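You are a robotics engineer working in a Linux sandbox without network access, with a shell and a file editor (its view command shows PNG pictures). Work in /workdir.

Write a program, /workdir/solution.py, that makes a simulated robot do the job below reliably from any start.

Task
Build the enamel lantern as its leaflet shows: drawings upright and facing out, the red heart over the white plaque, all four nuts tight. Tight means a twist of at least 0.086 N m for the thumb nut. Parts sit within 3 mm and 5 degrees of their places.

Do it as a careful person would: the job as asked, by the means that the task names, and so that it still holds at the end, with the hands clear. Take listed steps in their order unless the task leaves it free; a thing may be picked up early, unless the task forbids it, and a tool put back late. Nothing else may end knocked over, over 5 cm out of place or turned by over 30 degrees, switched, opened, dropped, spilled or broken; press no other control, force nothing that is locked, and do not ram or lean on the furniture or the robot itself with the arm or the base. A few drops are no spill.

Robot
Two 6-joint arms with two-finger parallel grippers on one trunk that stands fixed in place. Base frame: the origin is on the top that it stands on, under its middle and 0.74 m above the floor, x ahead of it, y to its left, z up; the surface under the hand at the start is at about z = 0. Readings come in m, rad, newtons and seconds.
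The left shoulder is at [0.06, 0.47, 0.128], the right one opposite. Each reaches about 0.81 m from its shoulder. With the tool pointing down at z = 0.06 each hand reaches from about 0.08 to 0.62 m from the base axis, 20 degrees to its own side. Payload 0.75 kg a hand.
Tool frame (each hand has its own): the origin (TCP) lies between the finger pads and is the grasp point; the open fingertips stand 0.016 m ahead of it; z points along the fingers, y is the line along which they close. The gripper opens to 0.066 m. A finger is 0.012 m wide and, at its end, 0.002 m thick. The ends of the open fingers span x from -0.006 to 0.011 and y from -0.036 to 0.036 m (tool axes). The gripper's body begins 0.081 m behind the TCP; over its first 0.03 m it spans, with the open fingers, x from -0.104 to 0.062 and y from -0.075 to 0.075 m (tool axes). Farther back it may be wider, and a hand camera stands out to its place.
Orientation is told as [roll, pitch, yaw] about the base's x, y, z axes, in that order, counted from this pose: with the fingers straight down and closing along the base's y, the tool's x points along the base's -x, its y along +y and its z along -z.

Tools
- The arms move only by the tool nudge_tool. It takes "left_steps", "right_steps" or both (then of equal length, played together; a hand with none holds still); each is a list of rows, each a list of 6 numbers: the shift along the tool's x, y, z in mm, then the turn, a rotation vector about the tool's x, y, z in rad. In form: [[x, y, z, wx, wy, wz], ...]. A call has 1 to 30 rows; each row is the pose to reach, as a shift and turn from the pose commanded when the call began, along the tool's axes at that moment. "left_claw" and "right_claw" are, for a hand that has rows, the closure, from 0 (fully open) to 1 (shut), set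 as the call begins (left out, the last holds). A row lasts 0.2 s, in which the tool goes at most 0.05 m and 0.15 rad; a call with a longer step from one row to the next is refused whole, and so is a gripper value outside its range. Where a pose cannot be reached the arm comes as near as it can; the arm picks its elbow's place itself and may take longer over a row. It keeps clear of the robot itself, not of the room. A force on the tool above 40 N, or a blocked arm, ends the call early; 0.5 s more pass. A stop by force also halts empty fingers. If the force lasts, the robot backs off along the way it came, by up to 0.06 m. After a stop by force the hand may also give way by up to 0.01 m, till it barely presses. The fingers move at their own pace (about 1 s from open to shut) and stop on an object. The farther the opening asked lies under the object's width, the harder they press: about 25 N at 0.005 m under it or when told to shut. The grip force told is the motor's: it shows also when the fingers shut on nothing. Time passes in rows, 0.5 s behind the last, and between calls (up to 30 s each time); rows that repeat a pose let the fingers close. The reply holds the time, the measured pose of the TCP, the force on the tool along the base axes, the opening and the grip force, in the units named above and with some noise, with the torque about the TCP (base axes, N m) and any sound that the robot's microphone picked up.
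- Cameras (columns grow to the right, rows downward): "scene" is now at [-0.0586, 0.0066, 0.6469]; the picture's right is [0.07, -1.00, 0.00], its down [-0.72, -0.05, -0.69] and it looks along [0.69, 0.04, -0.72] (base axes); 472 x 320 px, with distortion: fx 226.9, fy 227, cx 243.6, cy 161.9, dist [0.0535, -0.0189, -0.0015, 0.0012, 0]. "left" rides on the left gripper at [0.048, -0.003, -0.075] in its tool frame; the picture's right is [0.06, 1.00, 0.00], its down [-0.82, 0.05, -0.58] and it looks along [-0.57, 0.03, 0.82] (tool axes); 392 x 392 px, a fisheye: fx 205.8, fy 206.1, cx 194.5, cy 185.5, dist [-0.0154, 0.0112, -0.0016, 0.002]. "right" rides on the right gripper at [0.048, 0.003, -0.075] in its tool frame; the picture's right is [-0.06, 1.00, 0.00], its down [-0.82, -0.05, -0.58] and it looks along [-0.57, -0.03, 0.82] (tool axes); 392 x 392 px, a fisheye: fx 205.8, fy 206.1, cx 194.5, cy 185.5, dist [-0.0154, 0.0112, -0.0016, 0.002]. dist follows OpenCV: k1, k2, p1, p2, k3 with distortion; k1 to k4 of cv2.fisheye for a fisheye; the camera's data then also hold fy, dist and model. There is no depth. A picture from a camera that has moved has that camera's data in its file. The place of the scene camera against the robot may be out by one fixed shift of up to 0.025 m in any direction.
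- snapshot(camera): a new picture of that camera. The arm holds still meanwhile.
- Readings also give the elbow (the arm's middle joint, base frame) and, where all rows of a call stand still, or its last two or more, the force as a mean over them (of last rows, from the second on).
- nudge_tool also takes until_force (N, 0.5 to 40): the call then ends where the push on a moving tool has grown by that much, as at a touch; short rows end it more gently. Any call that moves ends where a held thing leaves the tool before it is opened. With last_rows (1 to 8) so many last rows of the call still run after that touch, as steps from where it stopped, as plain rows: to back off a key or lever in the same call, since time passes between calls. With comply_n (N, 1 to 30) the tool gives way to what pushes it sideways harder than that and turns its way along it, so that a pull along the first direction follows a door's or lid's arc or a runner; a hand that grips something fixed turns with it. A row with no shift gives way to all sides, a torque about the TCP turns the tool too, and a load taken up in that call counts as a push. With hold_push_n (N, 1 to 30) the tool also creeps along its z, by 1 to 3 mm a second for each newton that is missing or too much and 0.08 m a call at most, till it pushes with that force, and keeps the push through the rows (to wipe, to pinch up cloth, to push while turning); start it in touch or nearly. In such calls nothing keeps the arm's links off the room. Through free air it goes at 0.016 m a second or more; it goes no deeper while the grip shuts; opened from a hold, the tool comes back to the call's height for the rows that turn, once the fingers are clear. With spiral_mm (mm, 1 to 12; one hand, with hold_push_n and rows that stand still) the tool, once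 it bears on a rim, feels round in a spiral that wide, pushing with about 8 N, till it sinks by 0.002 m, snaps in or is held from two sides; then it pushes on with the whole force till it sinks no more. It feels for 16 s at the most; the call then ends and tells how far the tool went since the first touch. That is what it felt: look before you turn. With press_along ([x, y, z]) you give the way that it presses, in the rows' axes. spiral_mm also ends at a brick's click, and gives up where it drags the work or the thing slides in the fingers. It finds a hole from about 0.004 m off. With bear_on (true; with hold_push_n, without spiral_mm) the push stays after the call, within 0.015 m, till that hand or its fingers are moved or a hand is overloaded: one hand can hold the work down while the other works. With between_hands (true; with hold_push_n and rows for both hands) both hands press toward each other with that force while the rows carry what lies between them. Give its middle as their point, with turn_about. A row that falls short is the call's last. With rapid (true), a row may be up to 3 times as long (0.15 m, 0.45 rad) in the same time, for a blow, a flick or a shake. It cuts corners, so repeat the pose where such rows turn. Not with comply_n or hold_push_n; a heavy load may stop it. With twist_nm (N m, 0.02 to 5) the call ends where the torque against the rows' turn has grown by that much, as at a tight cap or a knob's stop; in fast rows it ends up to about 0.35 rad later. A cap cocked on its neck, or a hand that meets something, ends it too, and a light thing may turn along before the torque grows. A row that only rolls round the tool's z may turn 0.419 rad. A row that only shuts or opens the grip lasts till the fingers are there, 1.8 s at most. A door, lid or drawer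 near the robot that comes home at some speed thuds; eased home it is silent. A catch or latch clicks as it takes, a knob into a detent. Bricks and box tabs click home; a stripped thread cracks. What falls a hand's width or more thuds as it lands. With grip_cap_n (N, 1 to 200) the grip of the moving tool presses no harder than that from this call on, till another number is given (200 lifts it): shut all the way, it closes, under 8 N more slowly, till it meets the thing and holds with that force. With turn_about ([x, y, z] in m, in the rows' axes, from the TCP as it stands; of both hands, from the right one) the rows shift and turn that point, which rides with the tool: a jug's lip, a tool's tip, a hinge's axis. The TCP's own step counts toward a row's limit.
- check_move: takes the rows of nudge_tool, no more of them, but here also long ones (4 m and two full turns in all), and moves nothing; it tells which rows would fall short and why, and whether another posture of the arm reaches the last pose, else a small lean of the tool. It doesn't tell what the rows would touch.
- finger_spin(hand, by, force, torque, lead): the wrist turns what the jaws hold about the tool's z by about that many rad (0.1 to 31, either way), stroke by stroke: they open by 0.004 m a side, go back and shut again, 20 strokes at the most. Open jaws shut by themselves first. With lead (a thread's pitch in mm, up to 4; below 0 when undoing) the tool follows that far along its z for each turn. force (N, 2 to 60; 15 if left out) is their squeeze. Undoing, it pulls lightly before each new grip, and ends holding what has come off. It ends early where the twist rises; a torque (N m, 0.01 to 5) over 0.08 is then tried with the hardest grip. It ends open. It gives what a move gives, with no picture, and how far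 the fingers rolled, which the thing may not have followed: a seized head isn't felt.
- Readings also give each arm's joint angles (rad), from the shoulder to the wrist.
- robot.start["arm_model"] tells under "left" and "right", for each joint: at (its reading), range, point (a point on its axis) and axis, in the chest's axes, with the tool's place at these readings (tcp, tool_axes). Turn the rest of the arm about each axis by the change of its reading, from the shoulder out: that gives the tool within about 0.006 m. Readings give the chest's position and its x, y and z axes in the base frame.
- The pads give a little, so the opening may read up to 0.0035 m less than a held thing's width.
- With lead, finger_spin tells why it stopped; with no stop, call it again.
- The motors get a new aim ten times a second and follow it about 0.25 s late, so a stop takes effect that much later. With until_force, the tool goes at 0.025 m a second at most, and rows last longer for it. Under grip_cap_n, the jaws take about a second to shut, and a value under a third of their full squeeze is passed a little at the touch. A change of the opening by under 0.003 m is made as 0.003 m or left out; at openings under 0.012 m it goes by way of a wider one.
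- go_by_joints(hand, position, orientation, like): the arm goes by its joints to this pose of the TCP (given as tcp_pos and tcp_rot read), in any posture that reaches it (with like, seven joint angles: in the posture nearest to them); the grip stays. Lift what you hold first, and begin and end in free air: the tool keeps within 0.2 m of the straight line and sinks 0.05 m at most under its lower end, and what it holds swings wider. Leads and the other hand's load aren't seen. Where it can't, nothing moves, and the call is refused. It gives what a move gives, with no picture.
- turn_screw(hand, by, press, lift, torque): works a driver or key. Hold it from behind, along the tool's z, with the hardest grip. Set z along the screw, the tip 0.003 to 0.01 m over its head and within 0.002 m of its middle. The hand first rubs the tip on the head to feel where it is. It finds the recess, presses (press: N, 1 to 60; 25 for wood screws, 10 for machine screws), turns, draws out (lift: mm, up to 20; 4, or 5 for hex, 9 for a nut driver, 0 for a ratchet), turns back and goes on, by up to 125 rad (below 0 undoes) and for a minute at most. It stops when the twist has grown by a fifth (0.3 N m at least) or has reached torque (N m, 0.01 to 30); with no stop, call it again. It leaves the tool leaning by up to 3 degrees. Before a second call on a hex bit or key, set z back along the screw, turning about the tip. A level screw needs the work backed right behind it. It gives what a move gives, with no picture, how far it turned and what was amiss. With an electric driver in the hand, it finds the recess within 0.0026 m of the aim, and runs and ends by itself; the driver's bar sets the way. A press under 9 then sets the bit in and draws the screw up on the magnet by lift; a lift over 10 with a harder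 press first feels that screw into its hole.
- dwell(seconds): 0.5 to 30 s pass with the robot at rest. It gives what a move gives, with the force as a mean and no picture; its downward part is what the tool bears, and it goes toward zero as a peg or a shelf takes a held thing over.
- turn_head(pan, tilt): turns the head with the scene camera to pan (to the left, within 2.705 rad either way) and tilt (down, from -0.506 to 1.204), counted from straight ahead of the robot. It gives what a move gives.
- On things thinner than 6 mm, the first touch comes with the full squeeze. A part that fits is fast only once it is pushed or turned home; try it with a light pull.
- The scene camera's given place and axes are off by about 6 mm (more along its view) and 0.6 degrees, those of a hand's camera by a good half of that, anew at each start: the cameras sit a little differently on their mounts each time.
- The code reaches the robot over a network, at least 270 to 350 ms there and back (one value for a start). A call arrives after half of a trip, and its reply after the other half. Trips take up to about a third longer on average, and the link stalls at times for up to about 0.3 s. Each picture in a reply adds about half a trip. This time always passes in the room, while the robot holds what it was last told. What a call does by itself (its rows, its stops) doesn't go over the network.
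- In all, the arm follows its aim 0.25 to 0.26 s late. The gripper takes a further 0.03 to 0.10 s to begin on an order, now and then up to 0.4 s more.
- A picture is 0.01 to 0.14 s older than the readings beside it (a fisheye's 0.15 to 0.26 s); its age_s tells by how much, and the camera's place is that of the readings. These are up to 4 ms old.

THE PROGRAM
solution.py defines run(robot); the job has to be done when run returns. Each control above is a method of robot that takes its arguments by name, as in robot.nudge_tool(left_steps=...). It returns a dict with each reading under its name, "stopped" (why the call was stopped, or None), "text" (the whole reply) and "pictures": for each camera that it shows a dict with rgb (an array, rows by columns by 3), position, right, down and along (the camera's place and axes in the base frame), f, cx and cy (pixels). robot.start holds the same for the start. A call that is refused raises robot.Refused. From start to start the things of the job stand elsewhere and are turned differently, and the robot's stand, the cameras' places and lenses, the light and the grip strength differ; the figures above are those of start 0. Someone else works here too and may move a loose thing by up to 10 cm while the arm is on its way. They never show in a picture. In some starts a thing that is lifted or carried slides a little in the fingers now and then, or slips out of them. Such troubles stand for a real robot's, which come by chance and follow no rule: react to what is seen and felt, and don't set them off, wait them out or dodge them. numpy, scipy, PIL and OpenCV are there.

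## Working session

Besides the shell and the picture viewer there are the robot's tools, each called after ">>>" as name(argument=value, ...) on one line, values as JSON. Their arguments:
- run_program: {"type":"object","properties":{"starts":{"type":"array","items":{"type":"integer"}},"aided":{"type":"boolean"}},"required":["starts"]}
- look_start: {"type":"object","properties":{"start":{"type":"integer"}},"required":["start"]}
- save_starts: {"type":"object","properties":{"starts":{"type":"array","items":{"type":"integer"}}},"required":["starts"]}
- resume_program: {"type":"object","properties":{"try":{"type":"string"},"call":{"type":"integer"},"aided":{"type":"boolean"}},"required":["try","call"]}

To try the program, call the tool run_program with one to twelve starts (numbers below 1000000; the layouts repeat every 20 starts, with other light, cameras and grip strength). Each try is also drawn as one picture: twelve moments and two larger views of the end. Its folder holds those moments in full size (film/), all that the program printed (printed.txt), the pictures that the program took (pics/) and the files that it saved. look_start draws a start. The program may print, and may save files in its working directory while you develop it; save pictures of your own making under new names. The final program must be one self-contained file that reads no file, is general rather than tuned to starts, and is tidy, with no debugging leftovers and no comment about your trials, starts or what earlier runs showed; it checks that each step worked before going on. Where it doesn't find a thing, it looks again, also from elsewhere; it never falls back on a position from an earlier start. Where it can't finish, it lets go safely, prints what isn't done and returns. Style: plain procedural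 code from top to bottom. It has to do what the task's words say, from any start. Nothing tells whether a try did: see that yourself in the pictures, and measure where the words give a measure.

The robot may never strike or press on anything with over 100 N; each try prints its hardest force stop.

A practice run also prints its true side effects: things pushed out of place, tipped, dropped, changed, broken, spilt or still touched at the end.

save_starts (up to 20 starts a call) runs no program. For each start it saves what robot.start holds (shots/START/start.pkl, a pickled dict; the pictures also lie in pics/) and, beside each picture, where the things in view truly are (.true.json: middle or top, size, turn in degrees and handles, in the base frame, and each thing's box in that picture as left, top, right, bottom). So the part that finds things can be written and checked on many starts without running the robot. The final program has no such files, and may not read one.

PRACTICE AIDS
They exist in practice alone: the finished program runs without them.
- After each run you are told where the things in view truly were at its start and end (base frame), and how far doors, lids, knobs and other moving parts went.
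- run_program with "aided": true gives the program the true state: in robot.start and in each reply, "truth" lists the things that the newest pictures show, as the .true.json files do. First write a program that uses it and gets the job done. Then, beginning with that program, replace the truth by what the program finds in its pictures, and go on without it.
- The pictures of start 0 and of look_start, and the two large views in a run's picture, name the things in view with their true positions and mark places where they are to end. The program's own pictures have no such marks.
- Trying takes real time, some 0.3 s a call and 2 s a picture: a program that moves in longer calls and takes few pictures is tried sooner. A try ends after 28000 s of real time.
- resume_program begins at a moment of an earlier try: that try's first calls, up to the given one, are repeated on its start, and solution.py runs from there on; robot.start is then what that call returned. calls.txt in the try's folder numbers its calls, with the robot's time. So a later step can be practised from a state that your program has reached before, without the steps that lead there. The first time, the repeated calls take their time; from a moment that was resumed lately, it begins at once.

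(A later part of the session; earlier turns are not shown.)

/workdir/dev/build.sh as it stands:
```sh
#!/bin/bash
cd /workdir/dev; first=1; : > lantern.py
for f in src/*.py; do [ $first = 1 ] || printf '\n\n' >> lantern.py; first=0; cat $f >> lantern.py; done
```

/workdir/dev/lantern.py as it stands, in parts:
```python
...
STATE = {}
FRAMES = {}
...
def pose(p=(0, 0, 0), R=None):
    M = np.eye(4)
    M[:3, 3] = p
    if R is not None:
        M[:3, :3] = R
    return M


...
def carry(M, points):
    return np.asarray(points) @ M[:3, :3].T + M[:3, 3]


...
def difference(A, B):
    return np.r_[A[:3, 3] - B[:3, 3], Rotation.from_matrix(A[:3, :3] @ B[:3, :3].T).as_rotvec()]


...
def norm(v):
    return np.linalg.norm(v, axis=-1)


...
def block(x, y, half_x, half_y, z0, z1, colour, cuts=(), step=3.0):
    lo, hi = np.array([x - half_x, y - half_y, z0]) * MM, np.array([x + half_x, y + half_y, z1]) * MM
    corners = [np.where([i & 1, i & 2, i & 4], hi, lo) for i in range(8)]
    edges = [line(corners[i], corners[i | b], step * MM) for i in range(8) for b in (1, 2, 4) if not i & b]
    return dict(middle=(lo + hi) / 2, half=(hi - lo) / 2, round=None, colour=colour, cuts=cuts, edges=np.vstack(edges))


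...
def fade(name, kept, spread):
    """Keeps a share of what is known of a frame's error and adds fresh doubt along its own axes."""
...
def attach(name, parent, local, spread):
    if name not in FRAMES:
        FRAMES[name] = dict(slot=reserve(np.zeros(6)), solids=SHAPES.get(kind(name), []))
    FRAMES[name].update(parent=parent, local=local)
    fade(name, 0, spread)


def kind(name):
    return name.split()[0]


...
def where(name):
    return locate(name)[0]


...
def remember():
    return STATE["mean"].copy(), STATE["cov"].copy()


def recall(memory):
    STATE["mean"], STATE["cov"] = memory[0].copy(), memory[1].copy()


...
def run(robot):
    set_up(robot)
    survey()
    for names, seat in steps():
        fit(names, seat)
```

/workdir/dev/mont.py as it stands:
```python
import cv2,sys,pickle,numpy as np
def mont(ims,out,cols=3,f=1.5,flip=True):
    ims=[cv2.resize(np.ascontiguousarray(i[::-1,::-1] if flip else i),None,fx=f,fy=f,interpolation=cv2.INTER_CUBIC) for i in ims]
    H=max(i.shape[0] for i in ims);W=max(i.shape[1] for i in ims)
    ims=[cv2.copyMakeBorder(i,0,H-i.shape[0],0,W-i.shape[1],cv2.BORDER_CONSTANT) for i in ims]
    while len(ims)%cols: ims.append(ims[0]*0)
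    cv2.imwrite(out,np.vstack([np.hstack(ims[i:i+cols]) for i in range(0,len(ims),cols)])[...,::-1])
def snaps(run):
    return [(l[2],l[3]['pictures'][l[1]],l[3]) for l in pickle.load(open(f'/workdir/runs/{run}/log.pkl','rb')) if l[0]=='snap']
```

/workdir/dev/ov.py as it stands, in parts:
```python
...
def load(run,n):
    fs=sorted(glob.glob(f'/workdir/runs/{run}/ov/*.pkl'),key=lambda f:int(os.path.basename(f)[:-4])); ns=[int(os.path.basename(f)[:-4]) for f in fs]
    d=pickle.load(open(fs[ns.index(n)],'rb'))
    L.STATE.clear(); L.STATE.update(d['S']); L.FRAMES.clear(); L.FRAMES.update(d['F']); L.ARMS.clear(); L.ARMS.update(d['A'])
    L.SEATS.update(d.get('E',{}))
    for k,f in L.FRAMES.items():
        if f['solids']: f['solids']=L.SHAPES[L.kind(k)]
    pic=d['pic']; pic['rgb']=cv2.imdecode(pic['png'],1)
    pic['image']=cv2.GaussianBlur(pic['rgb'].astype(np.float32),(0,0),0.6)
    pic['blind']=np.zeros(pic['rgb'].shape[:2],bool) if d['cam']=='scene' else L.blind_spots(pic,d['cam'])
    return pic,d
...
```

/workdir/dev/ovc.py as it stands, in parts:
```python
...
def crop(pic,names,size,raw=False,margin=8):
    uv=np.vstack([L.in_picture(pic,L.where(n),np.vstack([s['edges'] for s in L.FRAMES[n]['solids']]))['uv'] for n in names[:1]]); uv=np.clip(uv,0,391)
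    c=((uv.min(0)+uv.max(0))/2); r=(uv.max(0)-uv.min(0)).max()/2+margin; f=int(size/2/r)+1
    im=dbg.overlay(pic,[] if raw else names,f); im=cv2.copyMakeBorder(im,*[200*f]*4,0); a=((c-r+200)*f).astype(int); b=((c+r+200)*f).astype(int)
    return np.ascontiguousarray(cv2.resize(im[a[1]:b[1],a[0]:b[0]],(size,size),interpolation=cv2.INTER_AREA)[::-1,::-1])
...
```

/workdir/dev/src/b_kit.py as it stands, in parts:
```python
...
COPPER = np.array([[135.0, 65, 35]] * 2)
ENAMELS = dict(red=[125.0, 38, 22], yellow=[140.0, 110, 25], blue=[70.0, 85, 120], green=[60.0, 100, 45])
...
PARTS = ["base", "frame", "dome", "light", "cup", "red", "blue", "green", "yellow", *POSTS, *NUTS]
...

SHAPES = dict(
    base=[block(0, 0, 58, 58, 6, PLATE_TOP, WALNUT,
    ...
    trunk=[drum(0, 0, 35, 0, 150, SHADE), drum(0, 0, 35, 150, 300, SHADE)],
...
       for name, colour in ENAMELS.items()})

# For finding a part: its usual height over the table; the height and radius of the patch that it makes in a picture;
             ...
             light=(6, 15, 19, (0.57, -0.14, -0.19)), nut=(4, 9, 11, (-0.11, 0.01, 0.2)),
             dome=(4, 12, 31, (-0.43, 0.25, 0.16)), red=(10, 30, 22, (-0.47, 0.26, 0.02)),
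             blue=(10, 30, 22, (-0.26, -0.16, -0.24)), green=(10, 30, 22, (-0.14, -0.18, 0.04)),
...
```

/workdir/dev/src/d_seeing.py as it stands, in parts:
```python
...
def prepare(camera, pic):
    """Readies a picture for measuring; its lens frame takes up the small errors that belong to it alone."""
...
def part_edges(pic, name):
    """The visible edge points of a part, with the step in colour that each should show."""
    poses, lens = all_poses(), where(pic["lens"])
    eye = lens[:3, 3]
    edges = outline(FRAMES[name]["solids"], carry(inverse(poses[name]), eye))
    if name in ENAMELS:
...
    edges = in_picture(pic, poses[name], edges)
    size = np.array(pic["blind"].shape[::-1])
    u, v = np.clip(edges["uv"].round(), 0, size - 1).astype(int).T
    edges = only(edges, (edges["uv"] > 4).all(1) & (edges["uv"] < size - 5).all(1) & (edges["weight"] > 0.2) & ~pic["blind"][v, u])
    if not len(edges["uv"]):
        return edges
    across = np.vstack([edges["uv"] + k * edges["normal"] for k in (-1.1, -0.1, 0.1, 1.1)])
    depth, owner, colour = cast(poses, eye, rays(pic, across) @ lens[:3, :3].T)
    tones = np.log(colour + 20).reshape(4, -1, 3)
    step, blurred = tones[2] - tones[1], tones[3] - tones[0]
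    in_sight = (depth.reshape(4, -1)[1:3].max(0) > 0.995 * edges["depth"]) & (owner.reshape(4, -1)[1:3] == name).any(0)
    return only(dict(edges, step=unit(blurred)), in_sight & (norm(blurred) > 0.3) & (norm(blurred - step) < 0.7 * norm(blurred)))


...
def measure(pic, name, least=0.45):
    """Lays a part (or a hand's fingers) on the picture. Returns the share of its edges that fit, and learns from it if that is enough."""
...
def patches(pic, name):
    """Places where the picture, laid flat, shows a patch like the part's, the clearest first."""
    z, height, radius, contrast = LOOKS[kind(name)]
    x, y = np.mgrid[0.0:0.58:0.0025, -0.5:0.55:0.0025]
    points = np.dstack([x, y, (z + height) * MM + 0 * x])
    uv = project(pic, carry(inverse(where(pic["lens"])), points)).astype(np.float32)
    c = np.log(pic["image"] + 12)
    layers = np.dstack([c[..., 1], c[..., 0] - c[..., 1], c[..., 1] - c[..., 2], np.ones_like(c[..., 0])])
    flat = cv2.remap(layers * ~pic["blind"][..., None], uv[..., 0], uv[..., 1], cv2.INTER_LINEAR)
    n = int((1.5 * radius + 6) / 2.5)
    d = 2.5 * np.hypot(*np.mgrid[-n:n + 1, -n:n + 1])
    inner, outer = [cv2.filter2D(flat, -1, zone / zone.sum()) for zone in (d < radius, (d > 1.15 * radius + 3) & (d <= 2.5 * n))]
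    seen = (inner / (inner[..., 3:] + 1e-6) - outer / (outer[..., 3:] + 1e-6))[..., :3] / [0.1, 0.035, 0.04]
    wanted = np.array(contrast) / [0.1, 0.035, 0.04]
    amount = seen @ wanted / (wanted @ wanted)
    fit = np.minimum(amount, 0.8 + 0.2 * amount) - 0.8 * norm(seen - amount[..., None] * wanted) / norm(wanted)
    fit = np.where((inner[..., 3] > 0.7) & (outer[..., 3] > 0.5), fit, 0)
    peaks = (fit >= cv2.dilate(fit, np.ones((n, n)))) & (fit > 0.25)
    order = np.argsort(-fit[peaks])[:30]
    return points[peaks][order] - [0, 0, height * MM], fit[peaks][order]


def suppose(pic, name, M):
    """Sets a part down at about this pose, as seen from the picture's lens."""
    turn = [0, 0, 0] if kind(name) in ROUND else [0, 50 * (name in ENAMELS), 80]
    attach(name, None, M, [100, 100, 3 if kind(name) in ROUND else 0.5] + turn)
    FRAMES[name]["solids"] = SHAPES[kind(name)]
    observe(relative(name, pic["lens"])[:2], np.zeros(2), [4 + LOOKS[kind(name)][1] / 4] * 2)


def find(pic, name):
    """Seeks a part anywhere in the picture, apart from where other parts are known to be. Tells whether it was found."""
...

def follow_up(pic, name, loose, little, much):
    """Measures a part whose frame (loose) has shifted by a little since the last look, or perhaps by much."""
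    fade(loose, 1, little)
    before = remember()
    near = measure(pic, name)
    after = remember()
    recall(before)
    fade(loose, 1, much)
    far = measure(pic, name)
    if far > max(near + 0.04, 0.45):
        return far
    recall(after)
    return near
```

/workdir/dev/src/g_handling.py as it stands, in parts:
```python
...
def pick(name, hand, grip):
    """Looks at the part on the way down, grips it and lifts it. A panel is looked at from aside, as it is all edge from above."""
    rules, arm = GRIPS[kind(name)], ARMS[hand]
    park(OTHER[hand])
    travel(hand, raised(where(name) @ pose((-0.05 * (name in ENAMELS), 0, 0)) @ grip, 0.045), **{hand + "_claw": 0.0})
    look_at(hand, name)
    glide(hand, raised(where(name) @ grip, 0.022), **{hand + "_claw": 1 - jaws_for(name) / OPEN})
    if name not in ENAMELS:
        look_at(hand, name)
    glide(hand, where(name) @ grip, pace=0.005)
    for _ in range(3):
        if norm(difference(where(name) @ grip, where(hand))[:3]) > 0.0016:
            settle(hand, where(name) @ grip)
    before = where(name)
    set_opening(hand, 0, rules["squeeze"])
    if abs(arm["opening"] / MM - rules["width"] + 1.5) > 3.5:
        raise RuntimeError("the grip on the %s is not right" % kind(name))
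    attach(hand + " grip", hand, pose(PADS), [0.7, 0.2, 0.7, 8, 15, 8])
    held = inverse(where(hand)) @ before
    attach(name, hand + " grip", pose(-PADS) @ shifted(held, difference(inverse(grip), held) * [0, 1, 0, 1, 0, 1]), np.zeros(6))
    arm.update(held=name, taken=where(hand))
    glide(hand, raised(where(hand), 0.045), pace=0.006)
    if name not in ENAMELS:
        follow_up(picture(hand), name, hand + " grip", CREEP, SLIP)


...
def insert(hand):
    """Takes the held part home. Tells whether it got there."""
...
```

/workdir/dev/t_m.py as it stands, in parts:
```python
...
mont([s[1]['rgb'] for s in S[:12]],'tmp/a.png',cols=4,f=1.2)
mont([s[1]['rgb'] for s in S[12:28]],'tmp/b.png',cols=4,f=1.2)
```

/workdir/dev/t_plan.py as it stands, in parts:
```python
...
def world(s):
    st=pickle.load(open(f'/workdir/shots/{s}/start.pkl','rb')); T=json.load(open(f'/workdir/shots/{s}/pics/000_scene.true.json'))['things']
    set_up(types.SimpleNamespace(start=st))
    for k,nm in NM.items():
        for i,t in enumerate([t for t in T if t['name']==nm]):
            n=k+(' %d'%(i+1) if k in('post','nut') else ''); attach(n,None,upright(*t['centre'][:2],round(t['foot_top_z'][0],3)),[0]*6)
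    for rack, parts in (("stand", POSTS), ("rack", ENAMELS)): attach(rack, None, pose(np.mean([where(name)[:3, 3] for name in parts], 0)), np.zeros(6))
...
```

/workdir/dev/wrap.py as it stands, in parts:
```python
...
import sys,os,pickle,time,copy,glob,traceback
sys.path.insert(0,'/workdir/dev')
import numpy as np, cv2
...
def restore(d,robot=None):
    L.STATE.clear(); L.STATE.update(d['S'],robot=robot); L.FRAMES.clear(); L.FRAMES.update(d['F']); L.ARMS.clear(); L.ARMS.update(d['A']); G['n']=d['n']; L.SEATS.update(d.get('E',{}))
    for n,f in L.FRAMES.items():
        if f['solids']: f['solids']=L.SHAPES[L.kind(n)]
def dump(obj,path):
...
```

View /workdir/tmp/a.png

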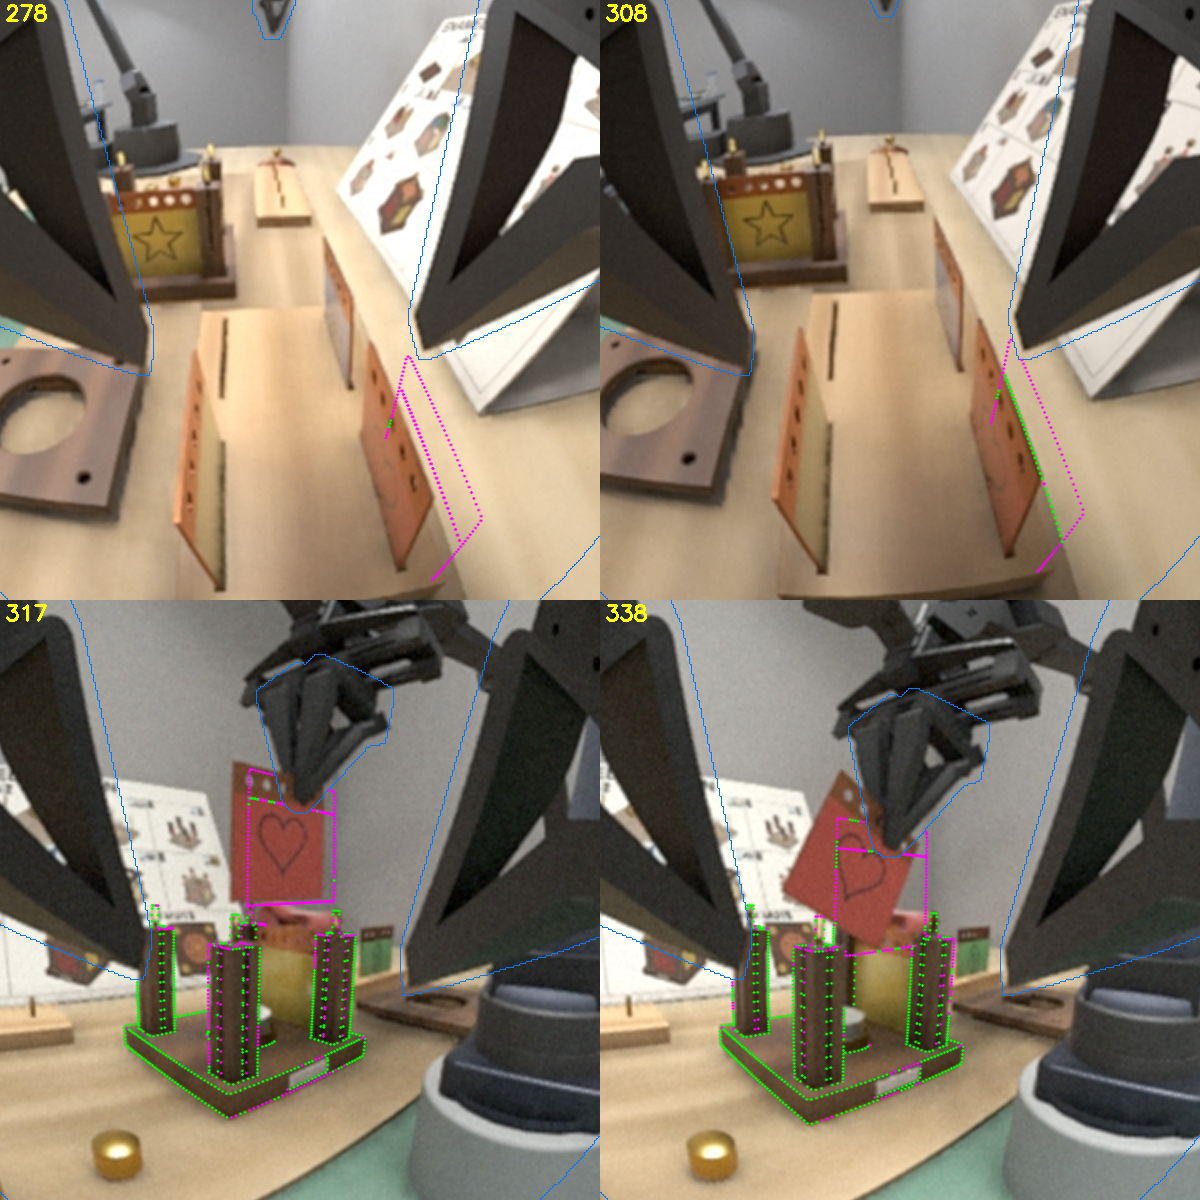

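```bash
cd /workdir; cat dev/t_find.py; python - <<'E'
def sub(f,a,b,c=1):
    s=open('dev/src/'+f).read(); assert a in s,(f,a); open('dev/src/'+f,'w').write(s.replace(a,b,c))
sub('d_seeing.py','''    if name in ENAMELS:
        edges = edges[carry(poses[name], edges[:, :3])[:, 2] > 0.031]
''','')
sub('b_kit.py','''    **{name: [block(0, 0, 0.6, 35, 0, 54, np.array([colour] * 2), step=2), block(0, 0, 0.6, 35, 54, 69, COPPER, step=2)]
       for name, colour in ENAMELS.items()})
''','''    **{name: panel(name, 0) for name in ENAMELS})
RACKED = {name: panel(name, 20) for name in ENAMELS}
''')
sub('b_kit.py','''SHAPES = dict(''','''
def panel(name, hidden):
    return [block(0, 0, 0.6, 35, hidden, 54, np.array([ENAMELS[name]] * 2), step=2), block(0, 0, 0.6, 35, 54, 69, COPPER, step=2)]


SHAPES = dict(''')
sub('d_seeing.py','''    FRAMES[name]["solids"] = SHAPES[kind(name)]
''','''    FRAMES[name]["solids"] = RACKED.get(name, SHAPES[kind(name)])
''')
sub('g_handling.py','''    arm.update(held=name, taken=where(hand))
''','''    FRAMES[name]["solids"] = SHAPES[kind(name)]
    arm.update(held=name, taken=where(hand))
''')
s=open('dev/src/d_seeing.py').read()
a=s.index('def follow_up(')
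s=s[:a]+'''def follow_up(pic, name, loose, little, much):
    """Measures a part whose frame (loose) has shifted by a little since the last look, or perhaps by much or by more."""
    fade(loose, 1, little)
    before = remember()
    best, after = measure(pic, name), remember()
    for times in (1, 3):
        if times == 1 or best < 0.62:
            recall(before)
            fade(loose, 1, np.array(much) * times)
            score = measure(pic, name)
            if score > max(best + 0.04, 0.45):
                best, after = score, remember()
    recall(after)
    return best
'''
open('dev/src/d_seeing.py','w').write(s)
for f in ('dev/wrap.py','dev/ov.py'):
    s=open(f).read()
    s=s.replace("f['solids']=L.SHAPES[L.kind(n)]","f['solids']=L.RACKED[n] if n in L.RACKED and not f['parent'] else L.SHAPES[L.kind(n)]").replace("f['solids']=L.SHAPES[L.kind(k)]","f['solids']=L.RACKED[k] if k in L.RACKED and not f['parent'] else L.SHAPES[L.kind(k)]")
    open(f,'w').write(s)
E
bash dev/build.sh
cat > dev/t_re.py <<'E'
"""re-measure a saved picture: t_re.py run call:name ..."""
import sys; sys.path.insert(0,'/workdir/dev')
from ov import *
from ovc import crop
ims=[]
for item in sys.argv[2:]:
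    *run,n,name=item.split(':'); name=name.replace('_',' '); pic,d=load(run[0] if run else sys.argv[1],int(n)); held=str(L.FRAMES[name]['parent']).endswith('grip'); M=L.where(name)
    if d['cam']=='scene': L.find(pic,name); s=L.measure(pic,name,0)
    else: s=L.follow_up(pic,name,L.FRAMES[name]['parent'],L.CREEP,L.SLIP) if held else L.follow_up(pic,name,name,L.STILL,L.MOVED)
    print(item,'%.2f'%s,L.where(name)[:3,3]*1000,L.difference(L.where(name),M)*1000); ims.append(crop(pic,[name],300))
mont(ims,'/workdir/tmp/a.png',cols=min(5,len(ims)),f=1,flip=False)
E
python dev/t_re.py 020_start9 278:red 288:red 308:red 317:red 338:red 285:red 285:green 285:blue 017_start9:227:yellow 278:green
```

```text
import sys; sys.path.insert(0,'/workdir/dev')
import pickle,json,time,types; from lantern import *; from dbg import *; from mont import mont
np.set_printoptions(precision=1,suppress=True,linewidth=200)
NM={'base':'lantern base','frame':'top frame','post':'grooved post','cup':'candle cup','light':'tea light','nut':'thumb nut','dome':'copper dome','red':'red heart panel','blue':'blue flower panel','green':'green leaf panel','yellow':'yellow star panel'}
ims=[]
for s in eval(sys.argv[1]):
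    st=pickle.load(open(f'shots/{s}/start.pkl','rb')); T=json.load(open(f'shots/{s}/pics/000_scene.true.json'))['things']
    set_up(types.SimpleNamespace(start=st)); t0=time.time()
    sc=[measure(prepare(h,st['pictures'][h]),h) for h in HANDS]
    pic=prepare('scene',st['pictures']['scene']); out=[]
    names=PARTS
    for n in names:
        if not find(pic,n): out.append(n+' NOT FOUND'); continue
    for n in names:
        if not FRAMES.get(n,{}).get('solids'): continue
        p=where(n)[:3,3]; d=[norm(p[:2]-t['centre'][:2])*1000 for t in T if t['name']==NM[kind(n)]]
        out.append('%s %.0f/%.2f'%(n[:2],min(d+[999]),measure(pic,n,2)))
    print(s,'%.1fs'%(time.time()-t0),np.round(sc,2)*100,' '.join(out)); ims.append(overlay(pic,names,3,True))
mont(ims[:8],'tmp/a.png',cols=2,f=1,flip=False)
278:red 0.33 [ 308.03 -243.29   10.02] [0. 0. 0. 0. 0. 0.]
288:red 0.32 [ 307.46 -244.24   10.01] [0. 0. 0. 0. 0. 0.]
308:red 0.39 [ 305.1  -245.71    9.99] [0. 0. 0. 0. 0. 0.]
317:red 0.76 [139.9   13.35 116.33] [-0.12 10.91  1.54  5.44 -2.94 -3.51]
338:red 0.16 [139.89   7.54  89.3 ] [0. 0. 0. 0. 0. 0.]
285:red 0.62 [ 296.01 -235.11   10.01] [-11.45   9.14  -0.    -0.09   7.51  -0.32]
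285:green 0.46 [58.47 55.77 10.  ] [-0.41  2.99  0.    0.17  9.18  0.94]
285:blue 0.90 [ 295.83 -134.81   10.  ] [-0.84  0.09 -0.   -0.14 14.02 -5.32]
017_start9:227:yellow 0.72 [ 231.02 -134.26    9.98] [-0.65 -0.01 -0.05 -0.   12.1  -0.64]
278:green 0.00 [58.89 53.02 10.  ] [0. 0. 0. 0. 0. 0.]
```

View /workdir/tmp/a.png

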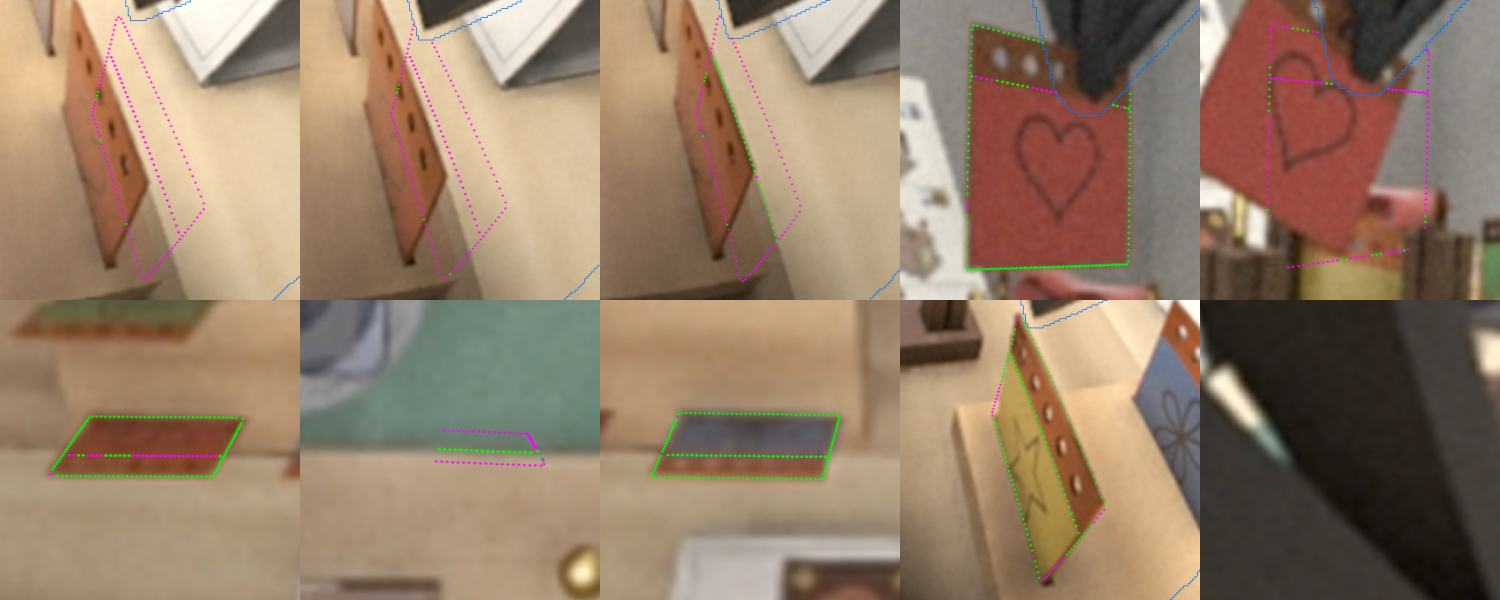

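```bash
cd /workdir; cat > dev/t_x.py <<'E'
import sys; sys.path.insert(0,'/workdir/dev')
from ov import *
from ovc import crop
ims=[]
for n in (278,308):
    pic,d=load('020_start9',n)
    for name,p in (('red',(0.297,-0.234,0.01)),('green',(0.231,-0.234,0.01)),('blue',(0.296,-0.134,0.01))):
        L.attach(name,None,L.pose(p),[3,3,0.5,0,50,50]); L.FRAMES[name]['solids']=L.RACKED[name]
    for name in ('red','green','blue'):
        s=L.measure(pic,name,0); print(n,name,s,L.difference(L.where(name),np.eye(4))*1000); ims.append(crop(pic,[name],300))
pic,d=load('020_start9',285)
for name in L.ENAMELS:
    if name=='yellow': continue
    L.FRAMES[name]['solids']=[]
    P,c=L.patches(pic,name); print(name,[(tuple((p[:2]*1000).astype(int).tolist()),round(float(k),2)) for p,k in zip(P[:6],c)])
mont(ims,'/workdir/tmp/a.png',cols=min(6,len(ims)),f=1,flip=False)
E
python dev/t_x.py; python dev/t_find.py "range(20)" | sed -E 's/(po|nu|ba|fr|do|li|cu) [0-9]{1,2}\/[0-9.]+ ?//g' | cut -c1-170
```

```text
278 red 0.436512231996498 [ 297.13 -234.53    9.99    0.    -14.96   -3.71]
278 green 0.4429344552744006 [ 231.74 -233.98    9.98    0.    -34.71   -0.42]
278 blue 0.6600953888603553 [ 297.11 -132.96   10.03    0.    -15.01   -9.05]
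308 red 0.4171930250995612 [ 297.2  -234.46   10.01    0.    -16.     -2.65]
308 green 0.4714846105996262 [ 232.08 -233.8     9.97    0.    -40.69    0.76]
308 blue 0.6282475132774595 [ 296.72 -132.95   10.01    0.     -9.3   -10.  ]
red [((300, -227), 0.91), ((530, 212), 0.69), ((412, 60), 0.69), ((422, -377), 0.64), ((392, -89), 0.55), ((420, -109), 0.5)]
blue [((292, -147), 0.55), ((35, 370), 0.33), ((85, 370), 0.33), ((130, 412), 0.3), ((125, 480), 0.29), ((202, -12), 0.28)]
green [((42, 224), 0.66), ((417, -332), 0.65), ((45, 55), 0.63), ((45, -57), 0.62), ((42, -212), 0.61), ((415, -415), 0.57)]
0 3.0s [90. 91.] re 5/0.69 bl 11/0.78 gr 11/0.84 ye 11/0.89 nu 225/0.88
1 2.6s [91. 91.] re 14/0.68 bl 19/0.78 gr 20/0.85 ye 20/0.85 
2 3.4s [91. 90.] re 10/0.56 bl 10/0.79 gr 10/0.87 ye 9/0.82 
3 2.7s [91. 89.] re 16/0.54 bl 10/0.88 gr 11/0.85 ye 12/0.88 nu 136/0.90 
4 3.4s [86. 94.] re 13/0.60 bl 13/0.88 gr 12/0.88 ye 13/0.83 
5 3.5s [93. 82.] re 28/0.64 bl 27/0.92 gr 27/0.87 ye 27/0.81 nu 197/0.81
6 2.6s [95. 88.] re 11/0.70 bl 5/0.88 gr 3/0.89 ye 3/0.85 nu 103/0.87
7 2.5s [89. 84.] re 18/0.64 bl 13/0.90 gr 13/0.87 ye 13/0.88 
8 3.1s [90. 91.] re 15/0.69 bl 14/0.83 gr 15/0.87 ye 15/0.90 nu 107/0.88 
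9 3.8s [93. 95.] re 22/0.58 bl 22/0.85 gr 22/0.88 ye 22/0.84 
10 3.3s [94. 86.] re 18/0.59 bl 17/0.90 gr 17/0.85 ye 17/0.86 
11 2.6s [91. 90.] re 17/0.63 bl 17/0.85 gr 16/0.85 ye 15/0.85 nu 143/0.88 
12 3.6s [92. 91.] re 12/0.60 bl 12/0.88 gr 13/0.85 ye 12/0.84 
13 4.3s [91. 92.] re 15/0.49 bl 15/0.90 gr 14/0.86 ye 15/0.83 nu 124/0.88
14 2.5s [92. 87.] re 15/0.62 bl 16/0.89 gr 15/0.90 ye 16/0.90 nu 250/0.84 nu 247/0.49
15 3.2s [94. 91.] re 18/0.57 bl 19/0.88 gr 18/0.84 ye 18/0.82 nu 131/0.88
16 2.7s [89. 83.] re 16/0.66 bl 16/0.87 gr 15/0.88 ye 17/0.86 
17 2.4s [93. 88.] re 25/0.64 bl 24/0.85 gr 24/0.89 ye 23/0.89 nu 159/0.89 
18 3.1s [92. 93.] re 16/0.60 bl 15/0.89 gr 15/0.87 ye 15/0.88 nu 216/0.90 
19 2.5s [83. 89.] re 10/0.65 bl 10/0.80 gr 10/0.85 ye 10/0.86 nu 131/0.93
```

```bash
cd /workdir; cp tmp/a.png tmp/b.png; python - <<'E'
import sys; sys.path.insert(0,'/workdir/dev')
from ov import *
pic,d=load('020_start9',285)
P,c=L.patches(pic,'green'); print([(tuple((p[:2]*1000).astype(int).tolist()),round(float(k),2)) for p,k in zip(P,c)])
a=cv2.resize(pic['rgb'][130:320,80:440,::-1],None,fx=4.2,fy=4.2,interpolation=cv2.INTER_CUBIC); b=cv2.imread('tmp/b.png'); b=cv2.resize(b,(a.shape[1],int(b.shape[0]*a.shape[1]/b.shape[1])))
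cv2.imwrite('tmp/a.png',np.vstack([a,b]))
E
```

```text
[((42, 224), 0.66), ((417, -332), 0.65), ((45, 55), 0.63), ((45, -57), 0.62), ((42, -212), 0.61), ((415, -415), 0.57), ((577, -392), 0.57), ((552, -405), 0.56), ((572, -315), 0.45), ((0, 227), 0.42), ((45, 122), 0.41), ((47, -162), 0.39), ((42, 177), 0.33), ((457, -267), 0.32), ((440, -464), 0.31), ((220, -247), 0.3)]
```

View /workdir/tmp/a.png

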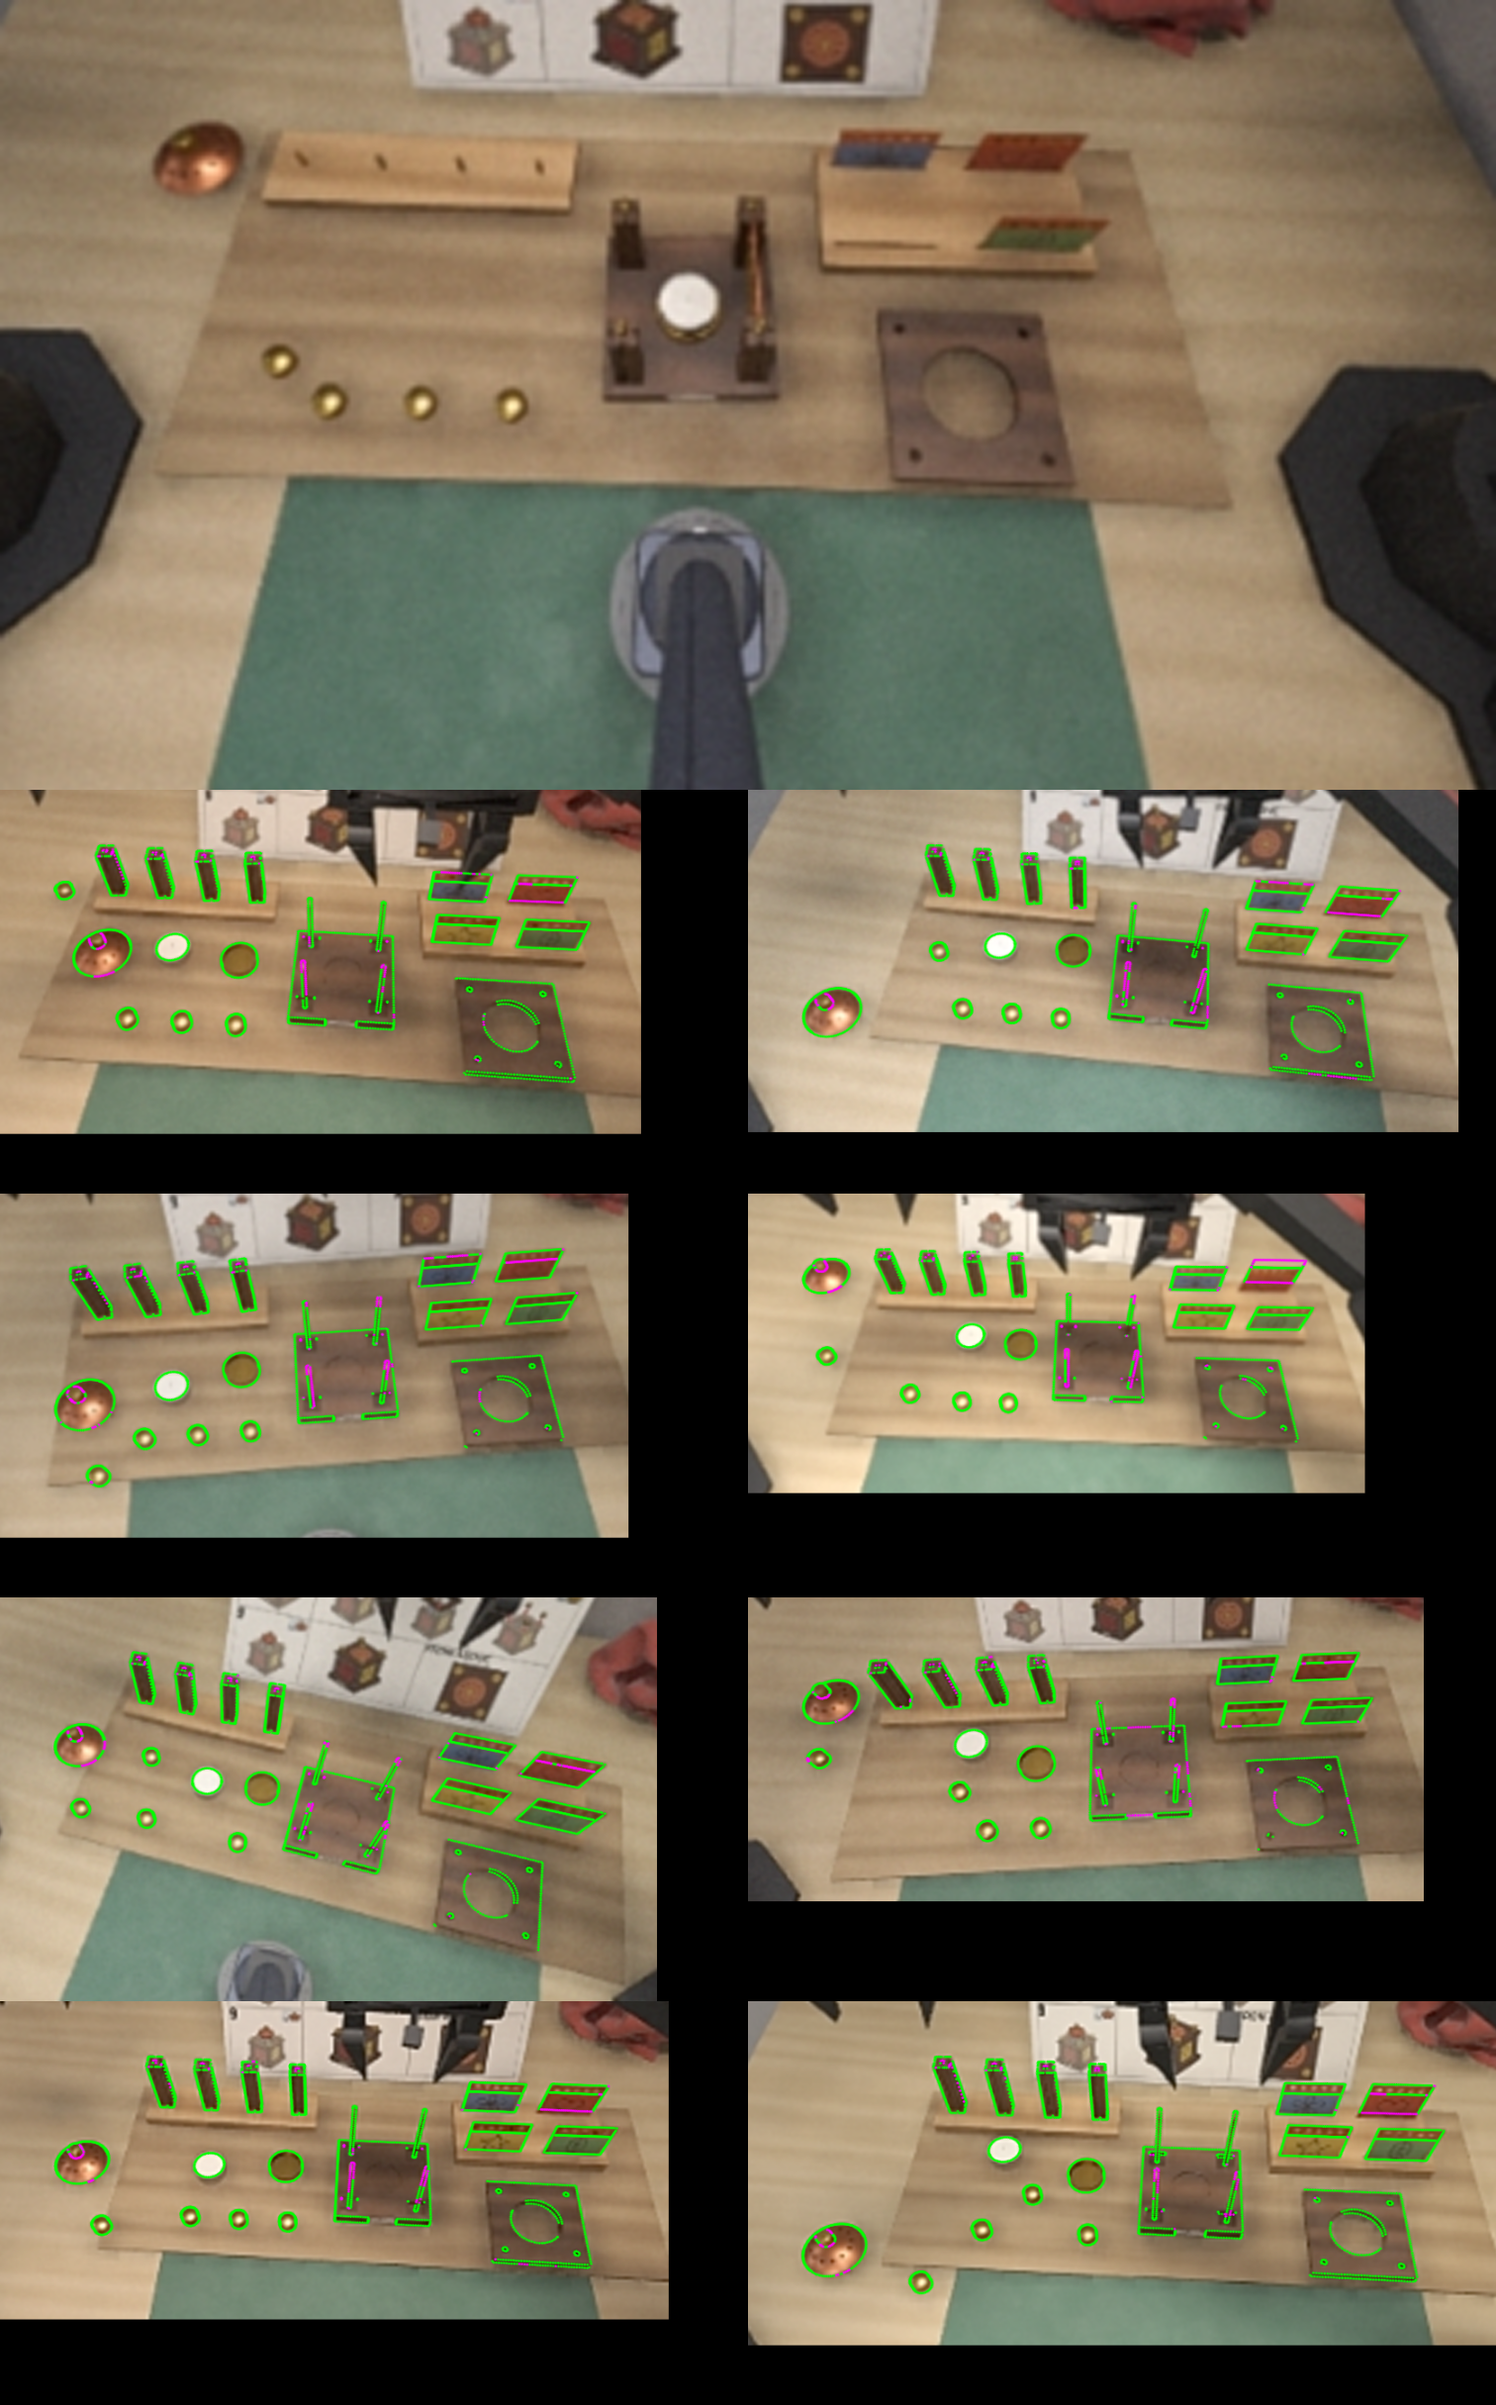

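```bash
cd /workdir; python - <<'E'
def sub(f,a,b,c=1):
    s=open('dev/src/'+f).read(); assert a in s,(f,a); open('dev/src/'+f,'w').write(s.replace(a,b,c))
sub('b_kit.py','''    return [block(0, 0, 0.6, 35, hidden, 54, np.array([ENAMELS[name]] * 2), step=2), block(0, 0, 0.6, 35, 54, 69, COPPER, step=2)]
''','''    """A panel above the height that is hidden. On the red one the copper strip hardly shows."""
    bands = [(hidden, 69, ENAMELS[name])] if name == "red" else [(hidden, 54, ENAMELS[name]), (54, 69, COPPER[0])]
    return [block(0, 0, 0.6, 35, z0, z1, np.array([colour] * 2), step=2) for z0, z1, colour in bands]
''')
sub('d_seeing.py','''    n = int((1.5 * radius + 6) / 2.5)
    d = 2.5 * np.hypot(*np.mgrid[-n:n + 1, -n:n + 1])
    inner, outer = [cv2.filter2D(flat, -1, zone / zone.sum()) for zone in (d < radius, (d > 1.15 * radius + 3) & (d <= 2.5 * n))]
''','''    length = 22 * (name in ENAMELS)
    n = int((1.5 * radius + 6 + length) / 2.5)
    dx, dy = 2.5 * np.abs(np.mgrid[-n:n + 1, -n:n + 1])
    d = np.hypot(dx, np.maximum(dy - length, 0))
    inner, outer = [cv2.filter2D(flat, -1, zone / zone.sum()) for zone in (d < radius, (d > 1.15 * radius + 3) & (d <= 1.5 * radius + 6))]
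''')
sub('d_seeing.py','''    wanted = np.array(contrast)''','''    STATE['dbg']=(seen,points)
    wanted = np.array(contrast)''')
sub('b_kit.py','red=(10, 30, 22,','red=(10, 44, 13,')
for c in ('blue','green','yellow'): sub('b_kit.py',c+'=(10, 30, 22,',c+'=(10, 37, 10,')
E
bash dev/build.sh; python dev/t_x.py | head -6
cat > dev/t_c.py <<'E'
import sys; sys.path.insert(0,'/workdir/dev')
from t_plan import *
R={n:[] for n in ENAMELS}
for s in range(20):
    st=pickle.load(open(f'/workdir/shots/{s}/start.pkl','rb')); world(s); T={n:where(n) for n in PARTS if n in FRAMES}
    for n in T: FRAMES[n]['solids']=[]
    pic=prepare('scene',st['pictures']['scene']); find(pic,'base'); off=where('base')[:3,3]-T['base'][:3,3]; off[2]=0
    for n in ENAMELS:
        suppose(pic,n,pose(off)@T[n]); sc=measure(pic,n,0); p=where(n)[:3,3]; patches(pic,n); seen,pts=STATE['dbg']
        i=np.unravel_index(norm(pts[...,:2]-p[:2]).argmin(),pts.shape[:2]); R[n].append(np.r_[seen[i]*[0.1,0.035,0.04],sc])
for n in R: print(n,np.mean(R[n],0),np.std(R[n],0),np.min(R[n],0)[3])
E
python dev/t_c.py
```

```text
278 red 0.696340190122516 [ 297.12 -234.48   10.      0.    -14.99   -3.32]
278 green 0.44577727720583504 [ 231.73 -233.89    9.98    0.    -34.3    -0.55]
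278 blue 0.6574425262434859 [ 297.12 -132.96   10.04    0.    -15.2    -9.01]
308 red 0.6706476467858049 [ 297.19 -234.39   10.02    0.    -15.94   -2.48]
308 green 0.4692855808966179 [ 232.08 -233.82    9.97    0.    -40.52    0.8 ]
308 blue 0.6270612534015174 [ 296.72 -132.98   10.      0.     -9.29  -10.06]
red [-0.59  0.37  0.05  0.84] [0.04 0.02 0.02 0.05] 0.6442998488506495
yellow [-0.01 -0.07  0.24  0.86] [0.08 0.02 0.02 0.03] 0.8094279720845825
blue [-0.33 -0.24 -0.29  0.85] [0.04 0.04 0.04 0.04] 0.7690500238890289
green [-0.13 -0.31  0.04  0.87] [0.06 0.04 0.01 0.02] 0.8366538514482215
```

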